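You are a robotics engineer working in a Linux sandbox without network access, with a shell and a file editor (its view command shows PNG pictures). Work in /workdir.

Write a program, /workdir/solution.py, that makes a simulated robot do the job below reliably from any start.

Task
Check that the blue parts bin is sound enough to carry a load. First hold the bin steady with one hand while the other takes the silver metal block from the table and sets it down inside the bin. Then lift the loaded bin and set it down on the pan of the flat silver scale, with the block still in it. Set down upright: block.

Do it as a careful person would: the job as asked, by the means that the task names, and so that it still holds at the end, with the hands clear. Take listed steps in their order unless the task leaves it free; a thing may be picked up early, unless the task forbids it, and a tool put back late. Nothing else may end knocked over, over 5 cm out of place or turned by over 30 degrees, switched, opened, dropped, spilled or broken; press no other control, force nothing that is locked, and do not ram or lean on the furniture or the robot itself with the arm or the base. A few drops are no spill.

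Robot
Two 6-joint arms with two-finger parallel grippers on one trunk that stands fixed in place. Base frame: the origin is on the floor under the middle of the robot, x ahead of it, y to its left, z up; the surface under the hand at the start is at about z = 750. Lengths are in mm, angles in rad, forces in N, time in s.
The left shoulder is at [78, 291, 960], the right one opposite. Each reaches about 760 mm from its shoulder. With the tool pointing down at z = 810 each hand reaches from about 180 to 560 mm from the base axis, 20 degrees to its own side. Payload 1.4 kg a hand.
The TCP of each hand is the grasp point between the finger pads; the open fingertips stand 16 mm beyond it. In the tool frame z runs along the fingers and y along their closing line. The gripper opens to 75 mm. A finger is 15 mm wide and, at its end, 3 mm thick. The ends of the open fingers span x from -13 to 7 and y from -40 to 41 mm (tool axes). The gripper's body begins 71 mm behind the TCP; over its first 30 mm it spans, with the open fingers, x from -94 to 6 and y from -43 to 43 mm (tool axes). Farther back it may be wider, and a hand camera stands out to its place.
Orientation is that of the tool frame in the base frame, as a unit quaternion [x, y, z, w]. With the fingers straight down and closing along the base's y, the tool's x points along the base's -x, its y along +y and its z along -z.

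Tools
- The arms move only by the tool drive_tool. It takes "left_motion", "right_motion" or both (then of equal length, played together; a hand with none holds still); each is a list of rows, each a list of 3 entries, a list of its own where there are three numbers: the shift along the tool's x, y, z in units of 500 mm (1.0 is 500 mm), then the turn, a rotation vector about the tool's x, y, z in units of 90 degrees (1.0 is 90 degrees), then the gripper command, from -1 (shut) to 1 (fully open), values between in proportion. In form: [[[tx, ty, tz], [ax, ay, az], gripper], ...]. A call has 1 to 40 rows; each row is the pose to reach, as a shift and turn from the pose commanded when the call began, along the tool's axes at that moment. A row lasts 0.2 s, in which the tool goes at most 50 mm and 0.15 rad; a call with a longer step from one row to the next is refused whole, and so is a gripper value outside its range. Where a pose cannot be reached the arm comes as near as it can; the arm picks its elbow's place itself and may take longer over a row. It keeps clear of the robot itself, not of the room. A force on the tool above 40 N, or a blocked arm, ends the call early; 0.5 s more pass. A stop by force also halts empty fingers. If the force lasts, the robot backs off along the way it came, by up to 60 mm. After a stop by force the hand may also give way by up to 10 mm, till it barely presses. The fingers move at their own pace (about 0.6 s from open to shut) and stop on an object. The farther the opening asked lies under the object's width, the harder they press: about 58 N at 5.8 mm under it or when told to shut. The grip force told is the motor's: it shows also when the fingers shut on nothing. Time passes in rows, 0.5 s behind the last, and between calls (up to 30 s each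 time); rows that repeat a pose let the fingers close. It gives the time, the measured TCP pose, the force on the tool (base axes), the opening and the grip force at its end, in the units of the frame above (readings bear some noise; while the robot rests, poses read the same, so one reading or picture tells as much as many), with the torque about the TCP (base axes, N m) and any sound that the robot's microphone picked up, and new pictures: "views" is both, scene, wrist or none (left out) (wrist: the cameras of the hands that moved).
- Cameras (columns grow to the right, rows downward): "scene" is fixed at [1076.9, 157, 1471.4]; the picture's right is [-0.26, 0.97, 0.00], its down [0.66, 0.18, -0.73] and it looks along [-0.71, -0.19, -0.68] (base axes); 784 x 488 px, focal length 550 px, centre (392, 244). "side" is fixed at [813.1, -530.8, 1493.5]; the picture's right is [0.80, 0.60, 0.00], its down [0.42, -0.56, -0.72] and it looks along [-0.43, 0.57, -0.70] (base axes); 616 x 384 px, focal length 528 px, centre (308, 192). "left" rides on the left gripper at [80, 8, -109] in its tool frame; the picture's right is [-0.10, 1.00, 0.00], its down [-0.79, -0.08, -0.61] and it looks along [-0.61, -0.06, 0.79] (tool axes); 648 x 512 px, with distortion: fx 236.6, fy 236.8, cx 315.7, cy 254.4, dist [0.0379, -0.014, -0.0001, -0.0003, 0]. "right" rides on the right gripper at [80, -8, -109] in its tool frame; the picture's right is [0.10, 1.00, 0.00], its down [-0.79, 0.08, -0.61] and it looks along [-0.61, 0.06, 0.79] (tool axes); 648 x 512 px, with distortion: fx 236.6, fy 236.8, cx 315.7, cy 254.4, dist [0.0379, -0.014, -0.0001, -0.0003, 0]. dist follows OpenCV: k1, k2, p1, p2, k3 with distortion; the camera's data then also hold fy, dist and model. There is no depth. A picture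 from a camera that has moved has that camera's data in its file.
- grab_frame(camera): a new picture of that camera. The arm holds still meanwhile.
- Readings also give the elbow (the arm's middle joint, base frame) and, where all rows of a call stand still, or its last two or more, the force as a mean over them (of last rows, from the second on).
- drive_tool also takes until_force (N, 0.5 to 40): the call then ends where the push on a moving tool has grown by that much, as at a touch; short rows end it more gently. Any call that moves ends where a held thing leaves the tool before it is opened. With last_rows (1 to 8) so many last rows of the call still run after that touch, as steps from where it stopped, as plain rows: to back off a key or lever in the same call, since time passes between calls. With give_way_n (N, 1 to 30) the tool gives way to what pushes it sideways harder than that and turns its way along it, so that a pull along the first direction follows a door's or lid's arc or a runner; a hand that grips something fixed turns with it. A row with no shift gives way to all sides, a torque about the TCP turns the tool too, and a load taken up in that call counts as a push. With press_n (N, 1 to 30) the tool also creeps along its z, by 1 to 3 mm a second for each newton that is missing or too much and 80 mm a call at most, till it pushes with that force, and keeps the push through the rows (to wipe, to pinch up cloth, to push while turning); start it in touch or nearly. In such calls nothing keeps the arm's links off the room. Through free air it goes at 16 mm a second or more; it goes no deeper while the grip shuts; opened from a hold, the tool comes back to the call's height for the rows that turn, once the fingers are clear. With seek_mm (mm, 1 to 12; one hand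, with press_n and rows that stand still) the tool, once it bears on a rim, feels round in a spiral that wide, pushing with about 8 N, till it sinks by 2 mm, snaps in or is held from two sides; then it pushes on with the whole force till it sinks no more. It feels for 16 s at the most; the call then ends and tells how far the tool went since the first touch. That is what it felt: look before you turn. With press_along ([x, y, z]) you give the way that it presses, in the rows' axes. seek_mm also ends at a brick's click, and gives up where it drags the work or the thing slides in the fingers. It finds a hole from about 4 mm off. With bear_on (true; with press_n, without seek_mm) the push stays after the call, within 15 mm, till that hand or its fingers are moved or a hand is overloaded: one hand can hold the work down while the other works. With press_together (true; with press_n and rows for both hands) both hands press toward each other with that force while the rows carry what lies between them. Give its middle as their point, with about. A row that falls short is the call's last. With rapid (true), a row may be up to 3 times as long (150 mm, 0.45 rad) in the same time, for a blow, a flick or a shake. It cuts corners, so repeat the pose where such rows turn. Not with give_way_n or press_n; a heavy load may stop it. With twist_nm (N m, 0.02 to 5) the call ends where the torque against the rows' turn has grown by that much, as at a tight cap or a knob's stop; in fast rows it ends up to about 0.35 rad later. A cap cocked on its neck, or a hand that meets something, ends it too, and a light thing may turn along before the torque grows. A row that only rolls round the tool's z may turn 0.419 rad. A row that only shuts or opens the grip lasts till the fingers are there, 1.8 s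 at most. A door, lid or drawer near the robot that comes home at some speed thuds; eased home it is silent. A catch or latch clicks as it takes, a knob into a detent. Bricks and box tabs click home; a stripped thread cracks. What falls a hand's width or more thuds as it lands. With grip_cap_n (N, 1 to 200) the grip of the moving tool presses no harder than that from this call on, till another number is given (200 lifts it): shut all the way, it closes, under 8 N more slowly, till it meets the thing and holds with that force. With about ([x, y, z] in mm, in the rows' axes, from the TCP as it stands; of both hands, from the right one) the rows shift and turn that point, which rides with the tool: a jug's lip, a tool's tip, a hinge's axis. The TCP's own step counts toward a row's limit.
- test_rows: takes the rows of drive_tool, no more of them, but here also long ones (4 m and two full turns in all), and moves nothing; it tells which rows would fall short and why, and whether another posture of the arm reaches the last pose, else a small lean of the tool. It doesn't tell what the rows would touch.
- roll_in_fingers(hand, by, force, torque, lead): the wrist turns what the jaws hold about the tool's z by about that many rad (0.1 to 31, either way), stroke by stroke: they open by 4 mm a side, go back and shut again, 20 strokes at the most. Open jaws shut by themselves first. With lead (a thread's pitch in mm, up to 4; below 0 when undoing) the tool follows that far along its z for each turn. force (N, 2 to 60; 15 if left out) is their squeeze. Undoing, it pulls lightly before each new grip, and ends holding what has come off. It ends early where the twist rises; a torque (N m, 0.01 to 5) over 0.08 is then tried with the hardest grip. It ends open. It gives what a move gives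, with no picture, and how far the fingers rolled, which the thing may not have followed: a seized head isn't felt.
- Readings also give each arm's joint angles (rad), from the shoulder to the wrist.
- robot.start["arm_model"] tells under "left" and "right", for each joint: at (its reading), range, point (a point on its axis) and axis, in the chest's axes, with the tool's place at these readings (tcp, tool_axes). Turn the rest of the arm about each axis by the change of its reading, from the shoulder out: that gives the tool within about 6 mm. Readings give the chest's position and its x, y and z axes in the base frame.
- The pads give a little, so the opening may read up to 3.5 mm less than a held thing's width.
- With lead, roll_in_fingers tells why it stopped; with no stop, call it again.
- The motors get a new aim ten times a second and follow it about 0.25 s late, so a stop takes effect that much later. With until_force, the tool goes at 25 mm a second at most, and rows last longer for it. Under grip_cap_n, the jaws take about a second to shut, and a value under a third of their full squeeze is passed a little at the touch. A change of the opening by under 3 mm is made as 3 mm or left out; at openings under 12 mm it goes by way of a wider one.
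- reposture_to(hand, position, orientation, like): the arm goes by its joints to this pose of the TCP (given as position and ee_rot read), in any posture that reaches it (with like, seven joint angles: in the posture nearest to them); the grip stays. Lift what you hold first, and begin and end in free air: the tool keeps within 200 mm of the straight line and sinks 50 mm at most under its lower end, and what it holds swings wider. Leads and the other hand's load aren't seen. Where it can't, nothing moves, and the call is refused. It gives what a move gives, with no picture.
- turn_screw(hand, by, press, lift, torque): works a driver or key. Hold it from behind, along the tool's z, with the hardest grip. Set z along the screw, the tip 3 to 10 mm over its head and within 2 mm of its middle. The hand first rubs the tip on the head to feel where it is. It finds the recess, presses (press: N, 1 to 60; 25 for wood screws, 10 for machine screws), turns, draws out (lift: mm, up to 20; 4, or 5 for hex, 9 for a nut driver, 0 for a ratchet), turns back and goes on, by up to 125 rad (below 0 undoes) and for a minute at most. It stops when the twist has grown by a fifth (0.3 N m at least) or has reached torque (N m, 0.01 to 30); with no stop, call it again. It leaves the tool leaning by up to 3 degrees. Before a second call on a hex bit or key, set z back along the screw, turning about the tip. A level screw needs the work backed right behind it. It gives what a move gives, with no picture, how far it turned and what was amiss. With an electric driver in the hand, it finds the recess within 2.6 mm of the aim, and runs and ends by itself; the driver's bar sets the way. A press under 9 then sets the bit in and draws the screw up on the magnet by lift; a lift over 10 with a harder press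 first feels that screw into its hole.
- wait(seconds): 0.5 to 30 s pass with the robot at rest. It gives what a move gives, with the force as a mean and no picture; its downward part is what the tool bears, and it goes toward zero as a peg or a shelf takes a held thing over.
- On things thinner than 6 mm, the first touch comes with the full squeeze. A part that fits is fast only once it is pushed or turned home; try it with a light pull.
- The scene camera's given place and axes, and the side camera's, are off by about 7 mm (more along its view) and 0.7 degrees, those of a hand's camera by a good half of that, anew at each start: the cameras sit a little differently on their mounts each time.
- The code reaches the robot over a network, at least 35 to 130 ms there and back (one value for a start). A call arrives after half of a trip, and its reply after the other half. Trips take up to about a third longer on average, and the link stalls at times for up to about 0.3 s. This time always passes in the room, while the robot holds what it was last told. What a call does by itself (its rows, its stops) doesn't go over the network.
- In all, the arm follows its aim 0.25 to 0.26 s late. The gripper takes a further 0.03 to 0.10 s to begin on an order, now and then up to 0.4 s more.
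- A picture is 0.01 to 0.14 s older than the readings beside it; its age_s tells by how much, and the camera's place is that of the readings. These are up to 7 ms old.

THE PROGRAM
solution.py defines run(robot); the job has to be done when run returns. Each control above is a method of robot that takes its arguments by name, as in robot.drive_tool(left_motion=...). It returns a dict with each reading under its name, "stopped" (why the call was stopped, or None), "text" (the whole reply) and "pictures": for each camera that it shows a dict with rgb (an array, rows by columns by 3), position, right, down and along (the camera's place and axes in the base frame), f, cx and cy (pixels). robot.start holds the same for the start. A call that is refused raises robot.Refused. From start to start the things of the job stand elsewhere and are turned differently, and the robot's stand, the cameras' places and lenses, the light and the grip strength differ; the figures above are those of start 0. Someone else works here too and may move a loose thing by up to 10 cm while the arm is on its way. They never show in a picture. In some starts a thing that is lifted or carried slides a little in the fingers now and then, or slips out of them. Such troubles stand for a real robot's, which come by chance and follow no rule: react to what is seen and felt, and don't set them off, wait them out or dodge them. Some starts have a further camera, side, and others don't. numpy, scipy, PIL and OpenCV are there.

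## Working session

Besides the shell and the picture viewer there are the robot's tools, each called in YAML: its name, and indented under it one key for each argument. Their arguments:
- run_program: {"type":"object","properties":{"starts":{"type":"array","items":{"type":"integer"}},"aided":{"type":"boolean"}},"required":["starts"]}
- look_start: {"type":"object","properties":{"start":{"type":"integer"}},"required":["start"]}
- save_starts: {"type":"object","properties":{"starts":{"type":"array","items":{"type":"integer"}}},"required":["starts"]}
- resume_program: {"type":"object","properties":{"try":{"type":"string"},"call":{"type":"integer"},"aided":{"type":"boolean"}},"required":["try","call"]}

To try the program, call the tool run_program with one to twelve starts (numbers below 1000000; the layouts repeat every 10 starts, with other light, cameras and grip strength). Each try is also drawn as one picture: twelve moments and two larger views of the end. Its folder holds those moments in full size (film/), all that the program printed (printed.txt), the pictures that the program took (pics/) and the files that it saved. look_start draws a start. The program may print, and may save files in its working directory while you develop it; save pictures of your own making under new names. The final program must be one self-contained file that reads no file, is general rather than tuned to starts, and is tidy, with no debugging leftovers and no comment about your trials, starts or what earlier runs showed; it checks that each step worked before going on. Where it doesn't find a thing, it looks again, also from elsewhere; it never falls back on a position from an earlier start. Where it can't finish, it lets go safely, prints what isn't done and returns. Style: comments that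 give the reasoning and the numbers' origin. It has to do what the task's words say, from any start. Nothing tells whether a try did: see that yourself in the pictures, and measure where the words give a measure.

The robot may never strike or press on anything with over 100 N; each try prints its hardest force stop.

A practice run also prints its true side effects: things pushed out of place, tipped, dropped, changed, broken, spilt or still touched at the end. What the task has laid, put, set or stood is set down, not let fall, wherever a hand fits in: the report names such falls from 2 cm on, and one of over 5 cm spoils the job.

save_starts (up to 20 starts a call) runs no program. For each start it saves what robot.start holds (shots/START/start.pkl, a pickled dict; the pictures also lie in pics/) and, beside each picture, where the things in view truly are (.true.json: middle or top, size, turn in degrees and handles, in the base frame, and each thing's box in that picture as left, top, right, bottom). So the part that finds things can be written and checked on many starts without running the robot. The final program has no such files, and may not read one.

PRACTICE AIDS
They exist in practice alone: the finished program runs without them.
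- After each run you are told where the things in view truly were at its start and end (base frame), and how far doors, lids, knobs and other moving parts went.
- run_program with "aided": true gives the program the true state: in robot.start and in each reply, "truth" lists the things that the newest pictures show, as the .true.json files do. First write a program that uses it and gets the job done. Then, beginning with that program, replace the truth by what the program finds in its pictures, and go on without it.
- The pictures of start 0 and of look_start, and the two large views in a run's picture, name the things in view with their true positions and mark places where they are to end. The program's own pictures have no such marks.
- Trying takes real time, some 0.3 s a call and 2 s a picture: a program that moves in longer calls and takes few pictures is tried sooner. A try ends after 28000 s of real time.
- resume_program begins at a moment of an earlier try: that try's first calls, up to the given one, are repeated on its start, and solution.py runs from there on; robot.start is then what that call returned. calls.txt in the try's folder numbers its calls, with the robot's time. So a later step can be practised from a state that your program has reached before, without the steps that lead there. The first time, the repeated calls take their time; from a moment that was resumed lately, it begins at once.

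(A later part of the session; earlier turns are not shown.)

```bash
cd /workdir && cat src/d_vision.py
```

```text
# ---------------------------------------------------------------- seeing

def sample(image, pixels):
    """Bilinear values of a one-channel image at an array of (column, row)."""
    return map_coordinates(image, [pixels[..., 1], pixels[..., 0]], order=1, mode="nearest")


def corrected(pose, error, pivot):
    """The pose after a small correction: a shift, and a turn about pivot (six numbers)."""
    axes = turn(error[3:])
    return pivot + axes @ (pose[0] - pivot) + error[:3], axes @ pose[1]


def spread(shift, angle):
    return np.r_[[shift] * 3, [angle] * 3]


class View:
    """A picture, the camera that took it, and how far that camera is off its given pose."""

    def __init__(self, camera, picture, error, leeway, pivot=None):
        self.camera = camera
        self.given = np.array(picture["position"]), np.array([picture[k] for k in ("right", "down", "along")]).T
        self.error, self.expected, self.leeway = np.array(error), np.array(error), leeway
        self.pivot = self.given[0] if pivot is None else pivot
        self.focal = np.array([picture["f"], picture.get("fy", picture["f"])])
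        self.centre = np.array([picture["cx"], picture["cy"]])
        self.distortion = np.array(picture.get("dist", np.zeros(5)), float)
        rgb = cv2.GaussianBlur(np.asarray(picture["rgb"], np.float32), (0, 0), 0.8)
        self.size = np.array(rgb.shape[1::-1])
        self.light = np.log(rgb.mean(2) + 15)
        # One number parts the three materials in light and in shade: the wooden table
        # is at 0.12 to 0.3, bare metal near 0 and the bin at -0.3 to -0.6.
        self.warmth = (rgb[..., 0] - rgb[..., 2]) / (rgb[..., 0] + rgb[..., 2] + 20)
        self.blue = np.clip((-self.warmth - 0.12) / 0.2, 0, 1)
        # The same against the light of the neighbourhood: here a blurred edge stays in its place.
        self.chill = (rgb[..., 2] - rgb[..., 0]) / cv2.GaussianBlur(rgb[..., 0] + rgb[..., 2] + 20, (0, 0), 5)
        self.open = np.ones(self.light.shape, bool)  # where nothing known stands in the way
        # Cameras differ in colour cast and exposure, so metal is told from the table as this one sees it.
        x, y = combinations(np.arange(250, 700, 10), np.arange(-400, 200, 10))
        pixels = self.project(np.c_[x, y, np.full(len(x), TABLE_Z)])
        table = pixels[self.look_up(self.warmth, pixels) > 0.04]
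        wood_warmth = np.median(np.r_[self.look_up(self.warmth, table), 0.1])
        wood_light = np.median(np.r_[self.look_up(self.light, table), 4.0])
        grey = np.clip(2.5 - 3.3 * self.warmth / wood_warmth, 0, 1) * np.clip((self.warmth + 0.24) / 0.08, 0, 1)
        # A metal top mirrors the ceiling: it has at least 0.6 of the table's light, dark plastic under 0.5.
        self.metal = grey * np.clip((self.light - wood_light + 0.7) / 0.2, 0, 1)
        self.wood = self.warmth > 0.7 * wood_warmth
        self.other = np.maximum(1 - grey, rgb[..., 0] > 248)  # over-exposed, wood is as white as metal

    @property
    def pose(self):
        return corrected(self.given, self.error, self.pivot)

    def project(self, points, pose=None):
        q = to_local(pose or self.pose, points)
        flat = q[..., :2] / np.maximum(q[..., 2:], 1e-3)  # what is behind lands far outside
        r2 = np.minimum(flat[..., :1] ** 2 + flat[..., 1:] ** 2, 3.5)  # the picture's corners are at 3.1
        return flat * (1 + r2 * (self.distortion[0] + r2 * self.distortion[1])) * self.focal + self.centre

    def rays(self, pixels):
        """Unit vectors along the lines of sight of these pixels."""
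        flat = cv2.undistortPoints(((pixels - self.centre) / self.focal).reshape(-1, 1, 2), np.eye(3), self.distortion)
        rays = np.c_[flat[:, 0], np.ones(len(flat))] @ self.pose[1].T
        return rays / np.linalg.norm(rays, axis=1, keepdims=True)

    def mask(self, test):
        """Where a test of the lines of sight holds, tried at every fourth pixel."""
        pixels = np.stack(np.meshgrid(*[np.arange(1.5, n, 4) for n in self.size]), axis=-1)
        return cv2.resize(test(self.rays(pixels)).reshape(pixels.shape[:2]).astype(np.uint8), tuple(self.size)) > 0

    def hide(self, centres, radii):
        """Leave out what these balls cover."""
        centres = centres - self.pose[0]
        tangent2 = (centres**2).sum(1) - radii**2
        centres, tangents = centres[tangent2 > 0], np.sqrt(tangent2[tangent2 > 0])
        self.open = self.open & ~self.mask(lambda rays: (rays @ centres.T > tangents).any(1))

    def behind(self, bin_pose, z):
        """A copy that also leaves out where the bin, if given, hides things at height z."""
        view, eye = copy(self), self.pose[0]
        if bin_pose is not None:
            covered = self.mask(lambda rays: bin_hits(bin_pose, eye, rays) * -rays[:, 2] < eye[2] - z) & (self.blue > 0.5)
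            view.open = self.open & (cv2.dilate(covered.astype(np.uint8), np.ones((5, 5), np.uint8)) == 0)
        return view

    def magnification(self, point):
        return self.focal[0] / np.linalg.norm(point - self.pose[0])

    def doubt(self, point):
        """By how many mm the camera may misplace this point."""
        return np.hypot(self.leeway[0], self.leeway[3] * np.linalg.norm(point - self.pose[0]))

    def align(self, seen, pose):
        """Correct the camera so that what it has seen at one pose is at the other."""
        place, axes = compose(compose(pose, inverse(seen)), self.pose)
        axes = axes @ self.given[1].T
        self.error = np.r_[place - self.pivot - axes @ (self.given[0] - self.pivot), turn_vector(axes)]

    def look_up(self, image, pixels):
        """Nearest values of an image; zero outside the picture and behind the robot."""
        column, row = (np.clip(pixels[..., k] + 1.5, 0, self.size[k] + 1).astype(int) for k in (0, 1))
        return np.pad(image * self.open, 1)[row, column]

    def shows(self, pixels):
        return self.look_up(self.open, pixels)

    def grain(self, shape, blur):
        """Per pixel, a complex number whose angle is twice that of the edge there; its size is 1 at a clear edge."""
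        total, energy = 0, 0
        for image in [self.blue] if shape is BIN_SHAPE else [self.light, 3 * self.chill]:
            image = cv2.GaussianBlur(image, (0, 0), blur)
            slope = (cv2.Sobel(image, -1, 1, 0) + 1j * cv2.Sobel(image, -1, 0, 1)) * blur / 8
            total, energy = total - slope**2, energy + np.abs(slope) ** 2
        return total / (energy + 0.04**2)


CROSS = np.array([(0, 0), (1, 0), (-1, 0), (0, 1), (0, -1)])
BIN_CORE = np.c_[40 * CROSS, np.full(len(CROSS), 30)]


class Shape:
    """Points along a thing's edges, each with the edge's direction and the normals of the two faces there."""

    def __init__(self, edges, step, half=None, foot=0.0):
        """half gives the half sizes of a flat metal top and its height; foot is the height of the table."""
        rows = []
        for start, end, *normals in edges:
            way = np.subtract(end, start)
            length = np.linalg.norm(way)
            count = max(round(length / step), 1)
            rows += [(start + way * (k + 0.5) / count, way / length, *normals) for k in range(count)]
        self.points, self.directions, *self.normals = np.array(rows, float).transpose(1, 0, 2)
        self.weights, self.core = np.ones(len(rows)), BIN_CORE
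        if half is not None:
            self.core = np.c_[0.7 * half[:2].min() * CROSS, np.full(len(CROSS), half[2])]
            # Upright metal faces mirror the table and fade into it; a top mirrors the ceiling.
            self.weights += 2 * (self.points[:, 2] > half[2] - 1e-3)
            signs = np.array([(x, y) for x in (-1, 0, 1) for y in (-1, 0, 1) if x or y])
            self.top = np.c_[0.65 * signs * half[:2], np.full(8, half[2])]
            self.around = np.c_[signs * (half[:2] + 25), np.full(8, foot)]


def box_edges(corner):
    """The twelve edges of a box; corner gives the corner that belongs to three signs."""
    edges = []
    for axis, first, second in itertools.product(range(3), (-1, 1), (-1, 1)):
        along, a, b = np.roll(np.eye(3), -axis, axis=0)
        a, b = first * a, second * b
        edges.append((corner(a + b - along), corner(a + b + along), a, b))
    return edges


def bin_point(x, y, z, inset=0.0):
    """The point of the bin's outside at height z; x and y run from -1 to 1."""
    half = BIN_FOOT + (BIN_TOP - BIN_FOOT) * z / BIN_HEIGHT
    return np.array([x * (half[0] - inset), y * half[1], z])


def bin_model():
    """The bin's edges, and its walls as quadrilaterals."""
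    top, low = BIN_HEIGHT, BIN_FRONT_HEIGHT
    edges = [edge for edge in box_edges(lambda s: bin_point(s[0], s[1], top * (s[2] > 0)))
             if not (edge[2][1] < 0 and edge[3][2] > 0)]  # no rim over the front
    edges.append((bin_point(-1, -1, low, BIN_POST), bin_point(1, -1, low, BIN_POST), (0, -1, 0), UP))
    walls = [[bin_point(x, y, 0) for x, y in ((-1, -1), (1, -1), (1, 1), (-1, 1))]]
    for y, high in ((-1, low), (1, top)):
        walls.append([bin_point(x, y, z) for x, z in ((-1, 0), (1, 0), (1, high), (-1, high))])
    for x in (-1, 1):
        post = [bin_point(x, -1, z, inset) for z, inset in ((low, BIN_POST), (top, BIN_POST), (top, 0), (low, 0))]
        walls += [post, [bin_point(x, y, z) for y, z in ((-1, 0), (1, 0), (1, top), (-1, top))]]
        edges.append((post[0], post[1], (0, -1, 0), UP))
    shape = Shape(edges, 12)
    # In a search the white label on the front would pass for the table under its foot.
    shape.weights[(shape.points[:, 1] < 1 - BIN_FOOT[1]) & (shape.points[:, 2] < 1)] = 0
    return shape, np.array(walls)


def scale_model():
    """The straight parts of the edge of the scale's plate."""
    edges = []
    for normal, along in ((np.roll([s, 0], k), np.roll([0, 1], k)) for s in (-1, 1) for k in (0, 1)):
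        start, end = (np.r_[normal * SCALE + s * along * (SCALE - SCALE_CORNER), SCALE_HEIGHT] for s in (-1, 1))
        edges.append((start, end, UP, UP))
    return Shape(edges, 12, np.r_[SCALE, SCALE_HEIGHT])


def block_model(half):
    return Shape(box_edges(lambda signs: signs * half), 7, half, -half[2])


BIN_SHAPE, BIN_WALLS = bin_model()
SCALE_SHAPE = scale_model()
BLOCK_SHAPE, LYING_SHAPE = block_model(BLOCK), block_model(BLOCK[[0, 2, 1]])


def bin_hits(bin_pose, eye, rays):
    """For each ray from eye, after how many of its lengths it meets the bin (inf if it does not)."""
    eye, rays = to_local(bin_pose, eye), rays @ bin_pose[1]
    corners = BIN_WALLS - eye
    normals = np.cross(corners[:, 1] - corners[:, 0], corners[:, 2] - corners[:, 1])
    sides = np.einsum("wck,nk->nwc", np.cross(corners, np.roll(corners, -1, axis=1)), rays)
    depth = (normals * corners[:, 0]).sum(1) / (rays @ normals.T + 1e-9)
    inside = (sides > 0).all(2) | (sides < 0).all(2)
    return np.where(inside & (depth > 0), depth, np.inf).min(1)


def colour_scores(view, shape, places, axes):
    """For arrays of poses, how surely the thing's top is metal and the table around it is not."""
    top, around = (view.project(places[:, None] + points @ axes.transpose(0, 2, 1)) for points in (shape.top, shape.around))
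    metal, other = (view.look_up(image, pixels).sum(1) / np.maximum(view.shows(pixels).sum(1), 3)
                    for image, pixels in ((view.metal, top), (view.other, around)))
    return np.clip(2.5 * metal - 1.25, 0, 1) * np.clip(4 * other - 0.6, 0, 1)


def edge_scores(view, shape, places, axes, blur):
    """For arrays of poses, how much of the thing's visible edges the picture shows (1 at best)."""
    grain, scores = view.grain(shape, blur), [np.zeros(0)]
    for first in range(0, len(places), 1000):  # in batches, to bound the memory
        place, back = places[first:first + 1000, None], axes[first:first + 1000].transpose(0, 2, 1)
        points = place + shape.points @ back
        eye = ((view.pose[0] - place) @ back.transpose(0, 2, 1))[:, 0]
        a, b = (eye @ normals.T > (shape.points * normals).sum(1) for normals in shape.normals)
        pixels = view.project(points)
        way = (view.project(points + shape.directions @ back) - pixels).view(complex)[..., 0] + 1e-9
        # Within the bin all is blue, so only its outline counts.
        length = np.minimum(np.abs(way), 5) * shape.weights * (a ^ b if shape is BIN_SHAPE else a | b)
        match = (view.look_up(grain, pixels) * way.conj() / way).real
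        # A hidden edge is neither for nor against a pose; it counts half as a missing one.
        scores.append((match * length).sum(1) / ((1 + view.shows(pixels)) / 2 * length + 1e-6).sum(1))
    return np.concatenate(scores)


def find_edges(view, shape, pose, reach):
    """Look across the thing's visible edges, up to reach pixels each way, for the edge in the picture.

    Gives the points looked from (thing's frame), the direction across, the pixel found and its weight.
    """
    eye, points = view.pose[0], to_world(pose, shape.points)
    if shape is BIN_SHAPE:
        # On the outline, a ray passing 2 mm aside meets the bin on one side only.
        aside = np.cross(points - eye, shape.directions @ pose[1].T)
        aside *= 2 / np.linalg.norm(aside, axis=1, keepdims=True)
        a, b = (np.isfinite(bin_hits(pose, eye, points + s * aside - eye)) for s in (1, -1))
        used, sign = a ^ b, np.where(a, 1, -1)
    else:
        sight = to_local(pose, eye) - shape.points
        used, sign = np.any([(sight * normals).sum(1) > 0 for normals in shape.normals], axis=0), 1
    pixels = view.project(points)
    way = view.project(points + shape.directions @ pose[1].T) - pixels
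    across = (sign * np.array([-way[:, 1], way[:, 0]]) / (np.linalg.norm(way, axis=1) + 1e-9)).T
    used &= view.shows(pixels - 3 * across) & view.shows(pixels + 3 * across)
    pixels, across = pixels[used], across[used]

    offsets = np.arange(-reach - 1.0, reach + 1.1, 0.5)
    line = pixels[:, None] + offsets[:, None] * across[:, None]
    light, chill = (profile[:, 4:] - profile[:, :-4] for profile in (sample(view.light, line), sample(view.chill, line)))
    strength = np.hypot(light, 3 * chill)
    if shape is BIN_SHAPE:  # a step towards blue; seen at a slant, a wall mirrors the table and looks grey
        before, after = (sample(view.warmth, line[:, 2:-2] + s * across[:, None]) for s in (-3, 3))
        strength = 3 * np.maximum(chill, 0) * ((before > -0.2) & (after < 0.03) & (before - after > 0.1))
    strength *= view.shows(line[:, 2:-2])
    peaks = np.pad((strength[:, 1:-1] >= strength[:, :-2]) & (strength[:, 1:-1] > strength[:, 2:]), ((0, 0), (1, 1)))
    clear = peaks * strength**2 / (strength**2 + 0.1**2)
    best = (clear * np.exp(-(offsets[2:-2] / reach) ** 2)).argmax(1)
    rows = np.arange(len(best))
    return shape.points[used], across, line[rows, best + 2], clear[rows, best]


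def fit(things, views, reaches=(10, 7, 5, 3, 2, 2)):
    """Move things and cameras, each within its leeway, till the edges lie on those in the pictures.

    things are (shape, pose, leeway). Gives their poses and the share of each one's edges
    found in each view; the views keep their new errors. Edges are sought within reaches (mm).
    """
    prior = np.array([np.zeros(6)] * len(things) + [view.expected for view in views])
    leeway = np.array([thing[2] for thing in things] + [view.leeway for view in views])
    state = np.array([np.zeros(6)] * len(things) + [view.error for view in views])
    shares = np.zeros((len(things), len(views)))
    for span in reaches:
        normal, gradient = np.eye(state.size), ((prior - state) / leeway).ravel()
        for (t, (shape, start, _)), (v, view) in itertools.product(enumerate(things), enumerate(views, len(things))):
            reach = round(np.clip(span * view.magnification(start[0]), 3, 30))
            local, across, found, weight = find_edges(view, shape, corrected(start, state[t], start[0]), reach)

            def misses(change):
                points = to_world(corrected(start, state[t] + change[:6], start[0]), local)
                camera = corrected(view.given, state[v] + change[6:], view.pivot)
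                return ((found - view.project(points, camera)) * across).sum(1)

            miss = misses(np.zeros(12))
            slopes = np.array([(miss - misses(change)) * 100 for change in np.diag(np.r_[leeway[t], leeway[v]]) / 100])
            shares[t, v - len(things)] = (weight * (np.abs(miss) < 1.6)).sum() / (len(miss) + 5)
            # Far misses are mostly other edges. The errors of neighbouring points go together,
            # so each counts as good to 2 pixels only.
            weight = weight / (1 + (2 * miss / reach) ** 2) ** 2 / 2**2
            index = np.r_[6 * t:6 * t + 6, 6 * v:6 * v + 6]
            normal[np.ix_(index, index)] += slopes * weight @ slopes.T
            gradient[index] += slopes * weight @ miss
        state += np.linalg.solve(normal, gradient).reshape(-1, 6) * leeway
        for view, error in zip(views, state[len(things):]):
            view.error = error.copy()
    return [corrected(pose, error, pose[0]) for (_, pose, _), error in zip(things, state)], shares


def search(shape, views, base, reach, step, turns, allowed=None):
    """Try the thing at shifts of up to reach and at turns about the vertical, from the pose base.

    Finds the pose that the views together like best, and gives for each view the
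    score and the pose of its own best match within its camera's leeway of that.
    """
    offsets = step * np.arange(-(reach // step), reach // step + 1.0)
    dx, dy, index = combinations(offsets, offsets, np.arange(len(turns)))
    places, axes = base[0] + np.c_[dx, dy, 0 * dx], (yawed(turns) @ base[1])[index]
    spots = places[::len(turns)]
    free = allowed(spots) if allowed else True
    expected = np.linalg.norm(spots - base[0], axis=1) < 35
    size, total, volumes = (len(offsets), len(offsets), len(turns)), 0, []
    for view in views:
        # First the cheap test: however it is turned, the thing's core has its colour.
        # Near where it is expected, the core may as well be hidden.
        pixels = view.project(spots[:, None] + shape.core)
        core = view.look_up(view.blue if shape is BIN_SHAPE else view.metal, pixels).sum(1)
        likely = core >= 0.5 * ~expected + 0.55 * view.shows(pixels).sum(1)
        tried = np.flatnonzero(np.repeat(free & likely, len(turns)))
        colours = np.ones(len(tried)) if shape is BIN_SHAPE else colour_scores(view, shape, places[tried], axes[tried])
        alive, volume = tried[colours > 0], np.zeros(len(places))
        blur = np.clip(0.5 * step * view.magnification(base[0]), 1.3, 6)  # half a step of the search
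        volume[alive] = colours[colours > 0] * edge_scores(view, shape, places[alive], axes[alive], blur)
        cells = round(1.5 * view.doubt(base[0]) / step)
        volumes.append((volume.reshape(size), cells))
        # Any picture has chance matches of about 0.25; only what is beyond that adds up.
        excess, width = np.maximum(volume - 0.25, 0).reshape(size), 2 * cells + 1
        total = total + maximum_filter(excess, (width, width, 3), mode=("nearest", "nearest", "wrap")) + excess / width**2
    (x, y, k), matches = np.unravel_index(total.argmax(), size), []
    for volume, cells in volumes:
        near = [np.clip(np.arange(i - cells, i + cells + 1), 0, len(offsets) - 1) for i in (x, y)]
        xs, ys, ks = combinations(*near, [k - 1, k, k + 1])
        scores = volume[xs, ys, ks % len(turns)]  # after all its turns a shape looks as it did at first
        own = scores.argmax()
        angle = turns[0] + ks[own] * (turns[1] - turns[0])
        matches.append((scores[own], (base[0] + [offsets[xs[own]], offsets[ys[own]], 0], yawed(angle) @ base[1])))
    return matches


Sighting = namedtuple("Sighting", "score pose views")
NOTHING = Sighting(0.0, None, [])
SEEN = 0.42  # true matches score 0.45 to 0.9, chance ones up to 0.4
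QUARTER_TURNS, END_OVER_END = yawed(np.arange(4) * np.pi / 2), turn([np.pi, 0, 0])
LEVEL = np.array([20, 20, 0.01, 1e-4, 1e-4, 0.2])  # leeway of a thing that rests on something level
KNOWN = spread(0.01, 1e-4)                         # and of one that is taken as known


def best_of(sightings):
    return max(sightings, key=lambda sighting: sighting.score)


def search_camera(shape, view, pose):
    """Try many errors of a camera, ever closer round the best; gives the best score and where the thing then seems to be.

    A hand's camera may be tipped by several degrees, which no level pose of a large thing close by makes up for.
    """
    draws, best = np.random.default_rng(0).standard_normal((800, 6)), np.zeros(6)
    for width, blur in ((1.3, 6), (0.5, 3.5), (0.2, 2)):
        errors = best + width * view.leeway * draws
        axes = turn(errors[:, 3:])
        places, axes = view.pivot + axes @ (pose[0] - view.pivot) + errors[:, :3], axes @ pose[1]
        scores = edge_scores(view, shape, places, axes, blur) - 0.006 * ((errors / view.leeway) ** 2).sum(1)
        best = errors[scores.argmax()]
    return scores.max(), corrected(pose, best, view.pivot)


def locate(shape, views, base, reach, step, turns, allowed=None):
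    """Search for a thing, then fit it and the cameras that see it. The score adds up over these views."""
    matches = search(shape, views, base, reach, step, np.asarray(turns) * DEG, allowed)
    trust = [score**3 / view.doubt(base[0]) * (score > SEEN) for view, (score, _) in zip(views, matches)]
    if not max(trust):
        return NOTHING
    pose, scores = matches[np.argmax(trust)][1], {}
    for view, (score, own) in zip(views, matches):
        if shape is BIN_SHAPE and view.camera in OTHER:
            score, own = search_camera(shape, view, pose)
        if score > SEEN:
            view = copy(view)
            view.align(own, pose)
            scores[view] = score
    (pose,), (shares,) = fit([(shape, pose, LEVEL)], list(scores))
    # A hand is mostly 2 to 6 degrees off its reading; a match that needs far more is false, as is one that the fit has lost.
    seen = [view for view, share in zip(scores, shares) if share > 0.25 and np.linalg.norm(view.error[3:]) < 9 * DEG]
    return Sighting(0.25 + sum(scores[view] - 0.25 for view in seen), pose, seen) if seen else NOTHING


def display_first(views, scale):
    """The scale's outline is the same both ways round; the end with display and button has far more edges."""
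    x, y = combinations(np.arange(-40.0, 66.0, 4.0), np.arange(-98.0, -73.0, 4.0))
    strip, votes = np.c_[x, y, np.full(len(x), SCALE_HEIGHT)], 0.0
    for view in views:
        busy = np.abs(view.grain(SCALE_SHAPE, 1.0))
        for way in (1, -1):
            pixels = view.project(to_world(scale, strip * [way, way, 1]))
            votes += way * (view.look_up(busy, pixels) - 0.12 * view.shows(pixels)).sum()
    return scale if votes > 0 else (scale[0], scale[1] @ yawed(np.pi))


def scale_uncovered(view, scale, bin_pose):
    """The share of the scale's plate in place of which the view shows wood."""
    x, y = combinations(*(np.linspace(-half, half, 12) for half in SCALE - 12))
    plate, eye = to_world(scale, np.c_[x, y, np.full(len(x), SCALE_HEIGHT)]), view.pose[0]
    in_sight = np.isinf(bin_hits(bin_pose, eye, plate - eye))  # the bin's label has the colour of wood
    return (view.look_up(view.wood, view.project(plate)) * in_sight).mean()


def same_way(found, before):
    """Of the eight frames that fit the found block, the one that goes best with its pose before."""
    top = before[1][:, 2]
    if abs(top @ found[1][:, 2]) < 0.5:  # the upper end of a toppled block points the way it went
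        top = np.sign(top[2]) * (found[0] - before[0]) * [1, 1, 0] + UP
    axes = found[1] if top @ found[1][:, 2] > 0 else found[1] @ END_OVER_END
    return found[0], max(axes @ QUARTER_TURNS, key=lambda axes: np.trace(axes.T @ before[1]))


def long_faces(block):
    """The poses of the block's four long faces: origin in the face's middle, y its outward normal."""
    return [(block[0] + BLOCK[1] * axes[:, 1], axes) for axes in block[1] @ QUARTER_TURNS]


def read_face(view, face):
    """How much of the variation on a long face a label explains: above zero towards +z, below towards -z.

    The label is a lighter or darker patch with a dark line of text. None where the face is not well seen.
    """
    sight = to_local(face, view.pose[0])
    squareness = sight[1] / np.linalg.norm(sight)
    detail = squareness * view.magnification(face[0])  # pixels per mm
    x, z = combinations(np.arange(-14.0, 15.0), np.arange(-21.0, 22.0))
    pixels = view.project(to_world(face, np.c_[x, 0 * x, z]))
    if squareness < 0.35 or detail < 0.2 or view.shows(pixels).mean() < 0.95:
        return None
    light, plain = sample(view.light, pixels), [np.ones(len(x)), x, z, z**2]

    def regress(columns):
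        weights = np.linalg.lstsq(np.transpose(columns), light, rcond=None)[0]
        return weights, np.mean((light - weights @ columns) ** 2)

    def patch(half, middle):  # as blurred as in the picture
        return np.prod([1 + np.tanh((h - np.abs(q)) * detail) for h, q in zip(half, (x, z - middle))], axis=0) / 4

    variation, scores = regress(plain)[1], [0.0]
    for end, off in itertools.product((1, -1), (-3, -1.5, 0, 1.5, 3)):  # the pose may be off by some mm
        weights, rest = regress(plain + [patch(half, end * LABEL_RISE + off) for half in (LABEL, LABEL_TEXT)])
        if weights[-1] < 0:
            scores.append(end * (variation - rest) / (variation + 0.015**2))  # 0.015: the pictures' grain
    return max(scores, key=abs)


def follow(shape, views, guesses, leeway):
    """Fit a thing that may be off the ground from each of these poses, the likeliest first; the score is the share of edges found."""
    best = NOTHING
    for guess in guesses:
        copies = [copy(view) for view in views]
        (pose,), shares = fit([(shape, guess, leeway)], copies, (24, 18, 13, 10, 7, 5, 3, 2))
        score = np.sort(shares[0])[-2:].mean()  # one view of several may have it hidden
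        if score > best.score + 0.04:
            best = Sighting(score, pose, copies)
    return best


def shows_table(views, points):
    """For an array of points at the table's height, whether one of the views has wood there."""
    return np.any([view.look_up(view.other * (view.warmth > -0.02) * (view.warmth < 0.4), view.project(points)) > 0.6
                   for view in views], axis=0)
```

```bash
cd /workdir && cat src/e_motion.py
```

```text
# ---------------------------------------------------------------- arms and cameras

ROW_TIME, MAX_ROWS = 0.2, 40  # from the description of drive_tool, as are the units below
SHIFT_UNIT, TURN_UNIT = 500.0, np.pi / 2
FREE, CAREFUL, GENTLE = 200.0, 110.0, 55.0  # top speeds in mm/s
RADIAN = 330.0                              # a turn of 1 rad counts as this many mm
HANGING_LAG, MOST_LAG = 45.0, 125.0         # with the bin off the ground the tool hangs 50 to 95 mm from its aim
# How far off a camera may be, from the robot's description; each match of it with the others narrows that.
HAND_LEEWAY, FIXED_LEEWAY, LEAST_LEEWAY = spread(9, 3 * DEG), spread(6, 0.6 * DEG), spread(1.5, 0.15 * DEG)


def way_length(a, b):
    distance, angle = gap(a, b)
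    return max(distance, RADIAN * angle)


class Link:
    """The robot, with its latest readings and the pictures taken since."""

    def __init__(self, robot):
        self.robot = robot
        self.reply = robot.start
        self.pictures = dict(robot.start["pictures"])

    def drive(self, hand, rows):
        try:
            self.reply = self.robot.drive_tool(**{hand + "_motion": rows}, views="none")
        except self.robot.Refused as refusal:
            raise Trouble(f"the {hand} arm refused a move: {refusal}")
        self.pictures = {}

    def reposture(self, hand, pose):
        """Command a pose outright, in the arm's present posture. Tells whether the robot agreed."""
        try:
            self.reply = self.robot.reposture_to(hand=hand, position=pose[0].tolist(), like=self.reply[hand + "_joint angles"],
                                                 orientation=Rotation.from_matrix(pose[1]).as_quat().tolist())
        except self.robot.Refused:
            return False
        self.pictures = {}
        return True

    def picture(self, camera):
        if camera not in self.pictures:
            self.pictures[camera] = self.robot.grab_frame(camera=camera)["pictures"][camera]
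        return self.pictures[camera]


class Arm:
    """One arm. Three poses matter: the commanded one (aim), the one read, and the true one.

    The joints are soft, so a load pulls the read pose centimetres off the aim. The true
    pose is a few degrees and mm off the read one; the hand's camera tells by how much.
    """

    def __init__(self, link, hand):
        self.link, self.hand = link, hand
        self.aim = self.read
        self.error, self.leeway = np.zeros(6), HAND_LEEWAY
        self.asked_opening = FULL_OPENING
        self.grip = None     # the tool's pose in the frame of what it grips
        self.refuge = None   # where to put that thing in case of trouble, as long as it is off the ground

    @property
    def read(self):
        reply = self.link.reply
        return np.array(reply[self.hand + "_position"]), Rotation.from_quat(reply[self.hand + "_ee_rot"]).as_matrix()

    @property
    def pose(self):
        return corrected(self.read, self.error, self.read[0])

    @property
    def held_pose(self):
        return compose(self.pose, inverse(self.grip))

    @property
    def opening(self):
        return self.link.reply[self.hand + "_opening"]

    @property
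    def has_lost_it(self):
        return self.grip is not None and self.opening < 1  # empty fingers read 0, on the bin's wall about 3

    def held_turned(self, angle):
        """The held thing's pose, had it turned between the pads by this angle."""
        return compose((self.pose[0], self.pose[1] @ turn([0, angle, 0])), inverse(self.grip))

    def balls(self):
        return balls_at(self.hand, self.pose, self.opening)

    def arrive(self, aim):
        """Note the aim that a move ended with, and raise what went wrong in it."""
        stopped, self.aim = self.link.reply["stopped"], aim
        if stopped:  # that puts the aim to where the tool was then, which is not told; so it is set anew
            self.aim = self.read
            self.link.reposture(self.hand, self.aim)
        if self.has_lost_it:
            raise Trouble(f"it slipped out of the {self.hand} hand")
        if stopped:
            raise Trouble(f"the {self.hand} arm stopped: {stopped}")

    def drive(self, aim, speed, rest=1):
        """Take the aim along a straight line, easing in and out, and rest there for some rows."""
        length = way_length(self.aim, aim)
        self.leeway = np.minimum(self.leeway + HAND_LEEWAY * length / 400, HAND_LEEWAY)  # the error changes with posture
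        count = int(np.pi / 2 * length / (speed * ROW_TIME)) + 1
        shares = np.r_[(1 - np.cos(np.pi * np.arange(1, count + 1) / count)) / 2, np.ones(rest)]
        way, fingers = list(zip(*between(self.aim, aim, shares))), 2 * self.asked_opening / FULL_OPENING - 1
        for first in range(0, len(way), MAX_ROWS):
            part = way[first:first + MAX_ROWS]
            steps = [compose(inverse(self.aim), pose) for pose in part]
            self.link.drive(self.hand, [[(shift / SHIFT_UNIT).tolist(), (turn_vector(axes) / TURN_UNIT).tolist(), fingers]
                                        for shift, axes in steps])
            self.arrive(part[-1])

    @property
    def lag(self):
        return gap(self.aim, self.read)[0]

    def aim_for(self, goal, lead):
        """The aim that takes the tool to a true pose; with lead, it stays as far ahead of the tool as it is now."""
        place, axes = goal[0] - self.error[:3], turn(-self.error[3:]) @ goal[1]
        return (place + self.aim[0] - self.read[0], self.aim[1] @ self.read[1].T @ axes) if lead else (place, axes)

    def move(self, goal, speed, lead=False):
        """Go to a true pose."""
        if lead and self.lag > MOST_LAG:
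            raise Trouble(f"something holds the {self.hand} hand back")
        aim = self.aim_for(goal, lead)
        # drive_tool may take the sag under the bin for a blocked arm, and then lets it drop by that much.
        # So short steps of a hanging load go by the joints, with the check above in place of that one.
        if lead and self.lag > HANGING_LAG and way_length(self.aim, aim) < 60 and self.link.reposture(self.hand, aim):
            self.arrive(aim)
        else:
            self.drive(aim, speed)

    def settle(self, goal, within, tries=3):
        """Lead the aim by what is still missing, till the tool is within (mm, rad) of a true pose."""
        for _ in range(tries):
            if not differ(self.pose, goal, *within):
                return
            self.move(goal, GENTLE, lead=True)

    def set_opening(self, opening):
        self.asked_opening = opening
        self.drive(self.aim, GENTLE, rest=4)  # the fingers take up to 0.4 s to begin and 0.6 s to shut


class Cameras:
    """Makes views of the latest pictures, and keeps what is learnt about the cameras' errors."""

    def __init__(self, link, arms):
        self.link, self.arms = link, arms
        self.fixed = [camera for camera in link.pictures if camera not in arms]
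        self.mounts = {camera: SimpleNamespace(error=np.zeros(6), leeway=FIXED_LEEWAY) for camera in self.fixed} | arms

    def view(self, camera):
        mount = self.mounts[camera]
        view = View(camera, self.link.picture(camera), mount.error, mount.leeway, mount.read[0] if camera in self.arms else None)
        for arm in self.arms.values():
            centres, radii = arm.balls()
            view.hide(centres, radii + (7 if arm is mount else 15))  # a hand's own place in its picture is better known
        return view

    def views(self, *arms):
        """The views of the fixed cameras and of these hands."""
        return [self.view(camera) for camera in self.fixed + [arm.hand for arm in arms]]

    def forget(self):
        """Learn the errors anew; a false match may have spoilt them."""
        for camera, mount in self.mounts.items():
            mount.error, mount.leeway = np.zeros(6), HAND_LEEWAY if camera in self.arms else FIXED_LEEWAY

    def adopt(self, sighting):
        for view in sighting.views:
            mount = self.mounts[view.camera]
            mount.error, mount.leeway = view.error, np.maximum(mount.leeway / 2, LEAST_LEEWAY)
        return sighting.pose
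```

```bash
cd /workdir && sed -n 1,270p src/f_job.py
```

```text
# ---------------------------------------------------------------- the job

ROUNDS = 24        # an untroubled job takes three
MOVED_REACH = 130  # someone may move a thing by 100 mm
FALL_REACH = 240   # and a dropped block may tumble about as far before that
TABLE_MIDDLE, TABLE_REACH = (460, -30), 430  # this square takes in all that the arms can work at
LAID = np.zeros(3), turn([np.pi / 2, 0, 0])  # the block's frame within that of the lying shape
SURE = {"bin": 0.55, "scale": 0.7, "block": 0.6}  # scores beyond those of chance matches, also of several views
# Where a hand goes to look for a thing that is not found; its camera sees 250 mm around each.
SWEEP = [np.array([x, y, TABLE_Z]) for x, y in ((450, 0), (620, 150), (330, -250), (330, 250), (600, -220))]


class Job:
    """Works in rounds: look where everything is, then do the next step that this calls for."""

    def __init__(self, robot):
        self.link = Link(robot)
        self.arms = {hand: Arm(self.link, hand) for hand in OTHER}
        self.cameras = Cameras(self.link, self.arms)
        self.bin = self.block = self.scale = None  # their poses as last known
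        self.home = None       # where the bin last stood on the table
        self.holder = None     # the arm that has the bin by its wall
        self.loaded = False    # whether the block was set down in the bin and still stands there
        self.top_known = True  # whether the block's +z is surely its top; not so after a fall

    @property
    def free_arms(self):
        return [arm for arm in self.arms.values() if arm is not self.holder]

    def room(self, arm, block=False, is_bare=None):
        return Room(self.bin, self.block if block else None, self.arms[OTHER[arm.hand]].balls(), is_bare)

    # ---- what is the case

    def inside_bin(self, places):
        return box_distance(to_local(self.bin, places)[..., :2], 0, BIN_FOOT - BLOCK[0] / 2) < 0

    def block_stands_in_bin(self):
        return is_upright(self.block) and self.inside_bin(self.block[0])

    def share_over_scale(self):
        """The share of the bin's foot that is over the scale."""
        x, y = combinations(np.linspace(-1, 1, 9), np.linspace(-1, 1, 13))
        foot = to_local(self.scale, to_world(self.bin, np.c_[x, y, 0 * x] * np.r_[BIN_FOOT, 0]))
        return (box_distance(foot[:, :2], 0, SCALE - SCALE_CORNER) < SCALE_CORNER).mean()

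    def bin_on_pan(self):
        """Whether the bin's middle is well within the pan, and its foot off the tare button."""
        off = np.abs(to_local(self.scale, self.bin[0]) - PAN)
        return off[:2].max() < 50 and tare_clearance(self.scale, self.bin[0][None], self.bin[1][None])[0] > 2

    def update_bin(self, pose):
        """The bin has been moved to this pose; a block in it went along."""
        if self.inside_bin(self.block[0]):
            self.block = compose(pose, compose(inverse(self.bin), self.block))
        self.bin = pose

    def rested(self, on_scale):
        """The bin's pose, were it to stand level on the scale or on the table."""
        return standing(*self.bin[0][:2], yaw_of(self.bin), TABLE_Z + SCALE_HEIGHT * on_scale)

    # ---- looking

    def see_bin(self, arms):
        """Find the resting bin: near where it was, else anywhere. With an end hidden it looks the same both ways round."""
        views, found = self.cameras.views(*arms), NOTHING
        if self.bin is not None:
            found = locate(BIN_SHAPE, views, self.bin, MOVED_REACH, 10, np.arange(-90, 90, 7.5))
        if found.score < 0.5:
            found = best_of([found, locate(BIN_SHAPE, views, standing(*TABLE_MIDDLE, 0), TABLE_REACH, 10, np.arange(0, 360, 7.5))])
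        return found

    def see_scale(self, arms):
        """Find the scale. Under the bin it would seem to wander, so once known it moves only on clear signs."""
        views = [view.behind(self.bin, TABLE_Z + SCALE_HEIGHT) for view in self.cameras.views(*arms)]
        if self.scale is None:
            found = locate(SCALE_SHAPE, views, standing(*TABLE_MIDDLE, 0), TABLE_REACH, 10, np.arange(0, 180, 5))
            return found._replace(pose=display_first(found.views, found.pose)) if found.score else found
        fixed = views[:len(self.cameras.fixed)]
        gone = max(scale_uncovered(view, self.scale, self.bin) for view in fixed) > 0.03
        found = locate(SCALE_SHAPE, views if gone else fixed, self.scale, MOVED_REACH, 10, np.arange(-60, 61, 5))
        if gone or found.score >= SURE["scale"] and differ(found.pose, self.scale, 15, 5 * DEG):
            return found
        return Sighting(np.inf, self.scale, [])

    def see_block(self, arms, as_it_was=False):
        """Find the block near where it was: as it was, or else standing or lying, in the bin or on the table.

        Failing that it is sought all over the table, but standing only: many a bright edge passes for a lying block.
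        """
        views = self.cameras.views(*arms)
        last = self.block or standing(*TABLE_MIDDLE, 0)
        long_way = last[1][:, 2 if is_lying(last) else 1]
        yaw = np.arctan2(-long_way[0], long_way[1])

        def on_table(places):
            reachable = np.min([np.linalg.norm(places - swivel, axis=1) for swivel in SWIVEL.values()], axis=0) < 700
            gaps = [box_distance(to_local(pose, places)[:, :2], 0, half) for pose, half in ((self.bin, BIN_FOOT), (self.scale, SCALE))]
            return reachable & (np.min(gaps, axis=0) > 5)

        def attempt(lying, in_bin, middle, reach):
            shape, half, turns = (LYING_SHAPE, BLOCK[0], 18) if lying else (BLOCK_SHAPE, BLOCK[2], 9)
            ground = self.bin[0][2] + BIN_FLOOR if in_bin else TABLE_Z
            found = locate(shape, [view.behind(self.bin, ground + 2 * half) for view in views],
                           standing(*middle[:2], yaw, ground + half), reach, 6, 10 * np.arange(turns),
                           self.inside_bin if in_bin else on_table)
            return found._replace(pose=same_way(compose(found.pose, LAID) if lying else found.pose, last)) if found.score else found

        if as_it_was:
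            return attempt(is_lying(last), self.inside_bin(last[0]), last[0], MOVED_REACH)
        found, regions = NOTHING, ((False, last[0], FALL_REACH), (True, self.bin[0], BIN_FOOT[1]))
        if self.block is not None:
            found = best_of(attempt(lying, *region) for lying in (False, True) for region in regions)
        if found.score >= SURE["block"]:
            return found
        far = attempt(False, False, TABLE_MIDDLE, TABLE_REACH)
        return best_of([found, far._replace(score=far.score - 0.15)])  # so wide a search has better chance matches

    def look_at(self, arm, target, side):
        """Bring this hand's camera to see target from that side, if there is a way."""
        room = self.room(arm, block=True)
        for _, pose in plan_view(arm.hand, target, side, room):
            if plan_route(arm.hand, arm.pose, pose, room, FULL_OPENING):
                self.travel(arm, pose)
                return True
        return False

    def seek(self, name, see):
        """Look for a thing till it is surely seen, if need be with each free hand from several places; else None."""
        last = getattr(self, name)
        targets = SWEEP if last is None else [at_height(last, TABLE_Z + BLOCK[2])[0]] + SWEEP
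        found, looker = see(self.free_arms), None
        for target, arm in itertools.product(targets, self.free_arms):
            if found.score >= SURE[name]:
                break
            self.park(looker)
            looker = arm
            if self.look_at(arm, target, UP):
                found = see(self.free_arms)
        if found.score >= SURE[name]:
            setattr(self, name, self.cameras.adopt(found))
        self.park(looker)
        return found if found.score >= SURE[name] else None

    def find_top(self, found):
        """After a fall the block's ends look alike but for its label: look at face after face till that shows."""
        unread = [k for k, face in enumerate(long_faces(self.block)) if face[1][2, 1] > -0.5]
        looks = [(k, arm) for k in unread for arm in self.free_arms]
        while True:
            for view, k in itertools.product(found.views, list(unread)):
                score = read_face(view, long_faces(found.pose)[k])
                if score is not None and abs(score) > 0.55:  # a label scores over 0.8, a bare face under 0.25
                    self.block = self.block if score > 0 else (self.block[0], self.block[1] @ END_OVER_END)
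                    self.top_known = True
                    return
                if score is not None and k in unread:
                    unread.remove(k)
            looks = [look for look in looks if look[0] in unread]
            if not looks:
                # The label may be underneath: then the block is stood up the likelier way, and read again.
                self.top_known = not is_lying(self.block)
                return
            k, arm = looks.pop(0)
            place, axes = long_faces(self.block)[k]
            if self.look_at(arm, place, (axes[:, 1] + UP) / np.linalg.norm(axes[:, 1] + UP)):
                found = self.see_block([arm], as_it_was=True)
                self.park(arm)

    def survey(self):
        """Look where the three things are. Tells whether the bin stands level."""
        for name, see in (("bin", self.see_bin), ("scale", self.see_scale)):
            if not self.seek(name, see):
                raise Trouble(f"the {name} is not to be seen")
        if self.share_over_scale() > 0.02:  # it may stand on the scale, or lean on its edge
            guesses = [self.rested(on_scale) for on_scale in (True, False)]
            self.bin = follow(BIN_SHAPE, self.cameras.views(*self.free_arms), guesses, spread(12, 5 * DEG)).pose or self.bin
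            if lean_of(self.bin) > 3.5 * DEG and self.block is not None:  # 18 mm under one end tip it by 4.6 degrees
                return False
        self.bin = self.rested(self.share_over_scale() > 0.4)
        before = self.block
        found = self.seek("block", self.see_block)
        if not found:
            if before is not None:  # it may lean on the bin, or be hidden by it
                self.make_room()
            raise Trouble("the block was not to be seen")
        if abs(self.block[1][:, 2] @ (UP if before is None else before[1][:, 2])) < 0.8:
            self.top_known = False
        if not self.top_known:
            self.find_top(found)
        self.loaded = self.loaded and self.block_stands_in_bin()
        return True

    def bare_test(self, *harmless):
        """A test of points on the table: whether they are seen to be bare now, or are under or by harmless things (pose, half sizes)."""
        views = self.cameras.views(*self.free_arms)
        return lambda points: shows_table(views, points) | np.any(
            [box_distance(to_local(pose, points)[..., :len(half)], 0, half) < 25 for pose, half in harmless], axis=0)

    def watch_block(self, arm):
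        """See how the block sits in the fingers: it may have turned about the pads, or slid down."""
        view = self.cameras.view(arm.hand)
        view.leeway = KNOWN  # only the block's place in the hand is in question
        guesses = [[shifted(arm.held_turned(angle * DEG), -drop * UP) for drop in (0, 10) for angle in angles]
                   for angles in ([0], [-12, 12])]
        straight, turned = (follow(BLOCK_SHAPE, [view], poses, spread(5, 3 * DEG)) for poses in guesses)
        # The fingers hide so many edges that a turned block may fit better by chance, by up to 0.1.
        found = turned if turned.score > straight.score + 0.12 else straight
        if found.score > 0.45:
            arm.grip = compose(inverse(found.pose), arm.pose)

    def watch_rim(self, arm):
        """Over the bin, see by its outline where the hand is: on the way there its reading has drifted by up to 18 mm."""
        view = self.cameras.view(arm.hand)
        view.hide(to_world(arm.held_pose, np.outer([-25, 0, 25], UP)), np.full(3, 30.0))
        found = follow(BIN_SHAPE, [view], [self.bin], KNOWN)
        if found.score > 0.6:  # false fits find about half of the edges at most
            block = compose(corrected(arm.read, found.views[0].error, arm.read[0]), inverse(arm.grip))
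            arm.error = arm.error + np.r_[block[0] - arm.held_pose[0], 0, 0, 0]  # so few edges tell the turn poorly

    def watch_bin(self):
        """See how the carried bin hangs: the hand bends under it, and the wall may turn between the pads."""
        arm = self.holder
        guesses = [arm.held_turned(angle * DEG) for angle in (0, -12, 12)]
        found = follow(BIN_SHAPE, self.cameras.views(*self.free_arms), guesses, spread(12, 5 * DEG))
        if found.score > 0.45:
            arm.grip = compose(inverse(found.pose), arm.pose)
        self.update_bin(arm.held_pose)

    # ---- small steps

    def travel(self, arm, goal):
        route = plan_route(arm.hand, arm.pose, goal, self.room(arm, block=True), arm.asked_opening)
        if route is None:
            raise Trouble(f"the {arm.hand} hand has no free way")
        for pose in route:
            arm.move(pose, FREE)

    def park(self, arm):
        if arm is not None and differ(arm.pose, PARK[arm.hand], 40, 10 * DEG):
            arm.asked_opening = FULL_OPENING
            self.travel(arm, PARK[arm.hand])

    def take(self, arm, name, grip, opening, widths, see):
        """Grip the bin or the block. The hand looks twice on its way down, and goes by what its own camera sees."""
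        middle, rises = (BIN_HEIGHT / 2 * UP, (130, WALL_RISE)) if name == "bin" else (0, (130, 55))
        thing, arm.asked_opening, seen = getattr(self, name), opening, False
        if name == "block" and self.inside_bin(thing[0]):
            rises = (190, 130)  # still over the rim
        for rise, next_rise in zip(rises, (rises[1], 0)):
            room = self.room(arm, block=name == "bin")
            look = plan_look(arm.hand, compose(thing, grip), thing[0] + middle, rise, next_rise, room, opening)
            if rise == rises[0]:
                self.travel(arm, look)
            else:
                arm.move(look, CAREFUL)
            found, before = see([arm]), thing
            if not found.score:
                raise Trouble(f"the {name} is out of sight")
            seen = seen or any(view.camera == arm.hand for view in found.views)
            thing = self.cameras.adopt(found)
            setattr(self, name, thing)
            if differ(thing, before, 30, 12 * DEG):
                raise Trouble(f"the {name} is not where it was")
            look = compose(thing, compose(inverse(before), look))
        if not seen:
            raise Trouble(f"the {arm.hand} hand does not see the {name}")
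        tool = compose(thing, grip)
        if gap(arm.pose, look)[0] > 8:
```

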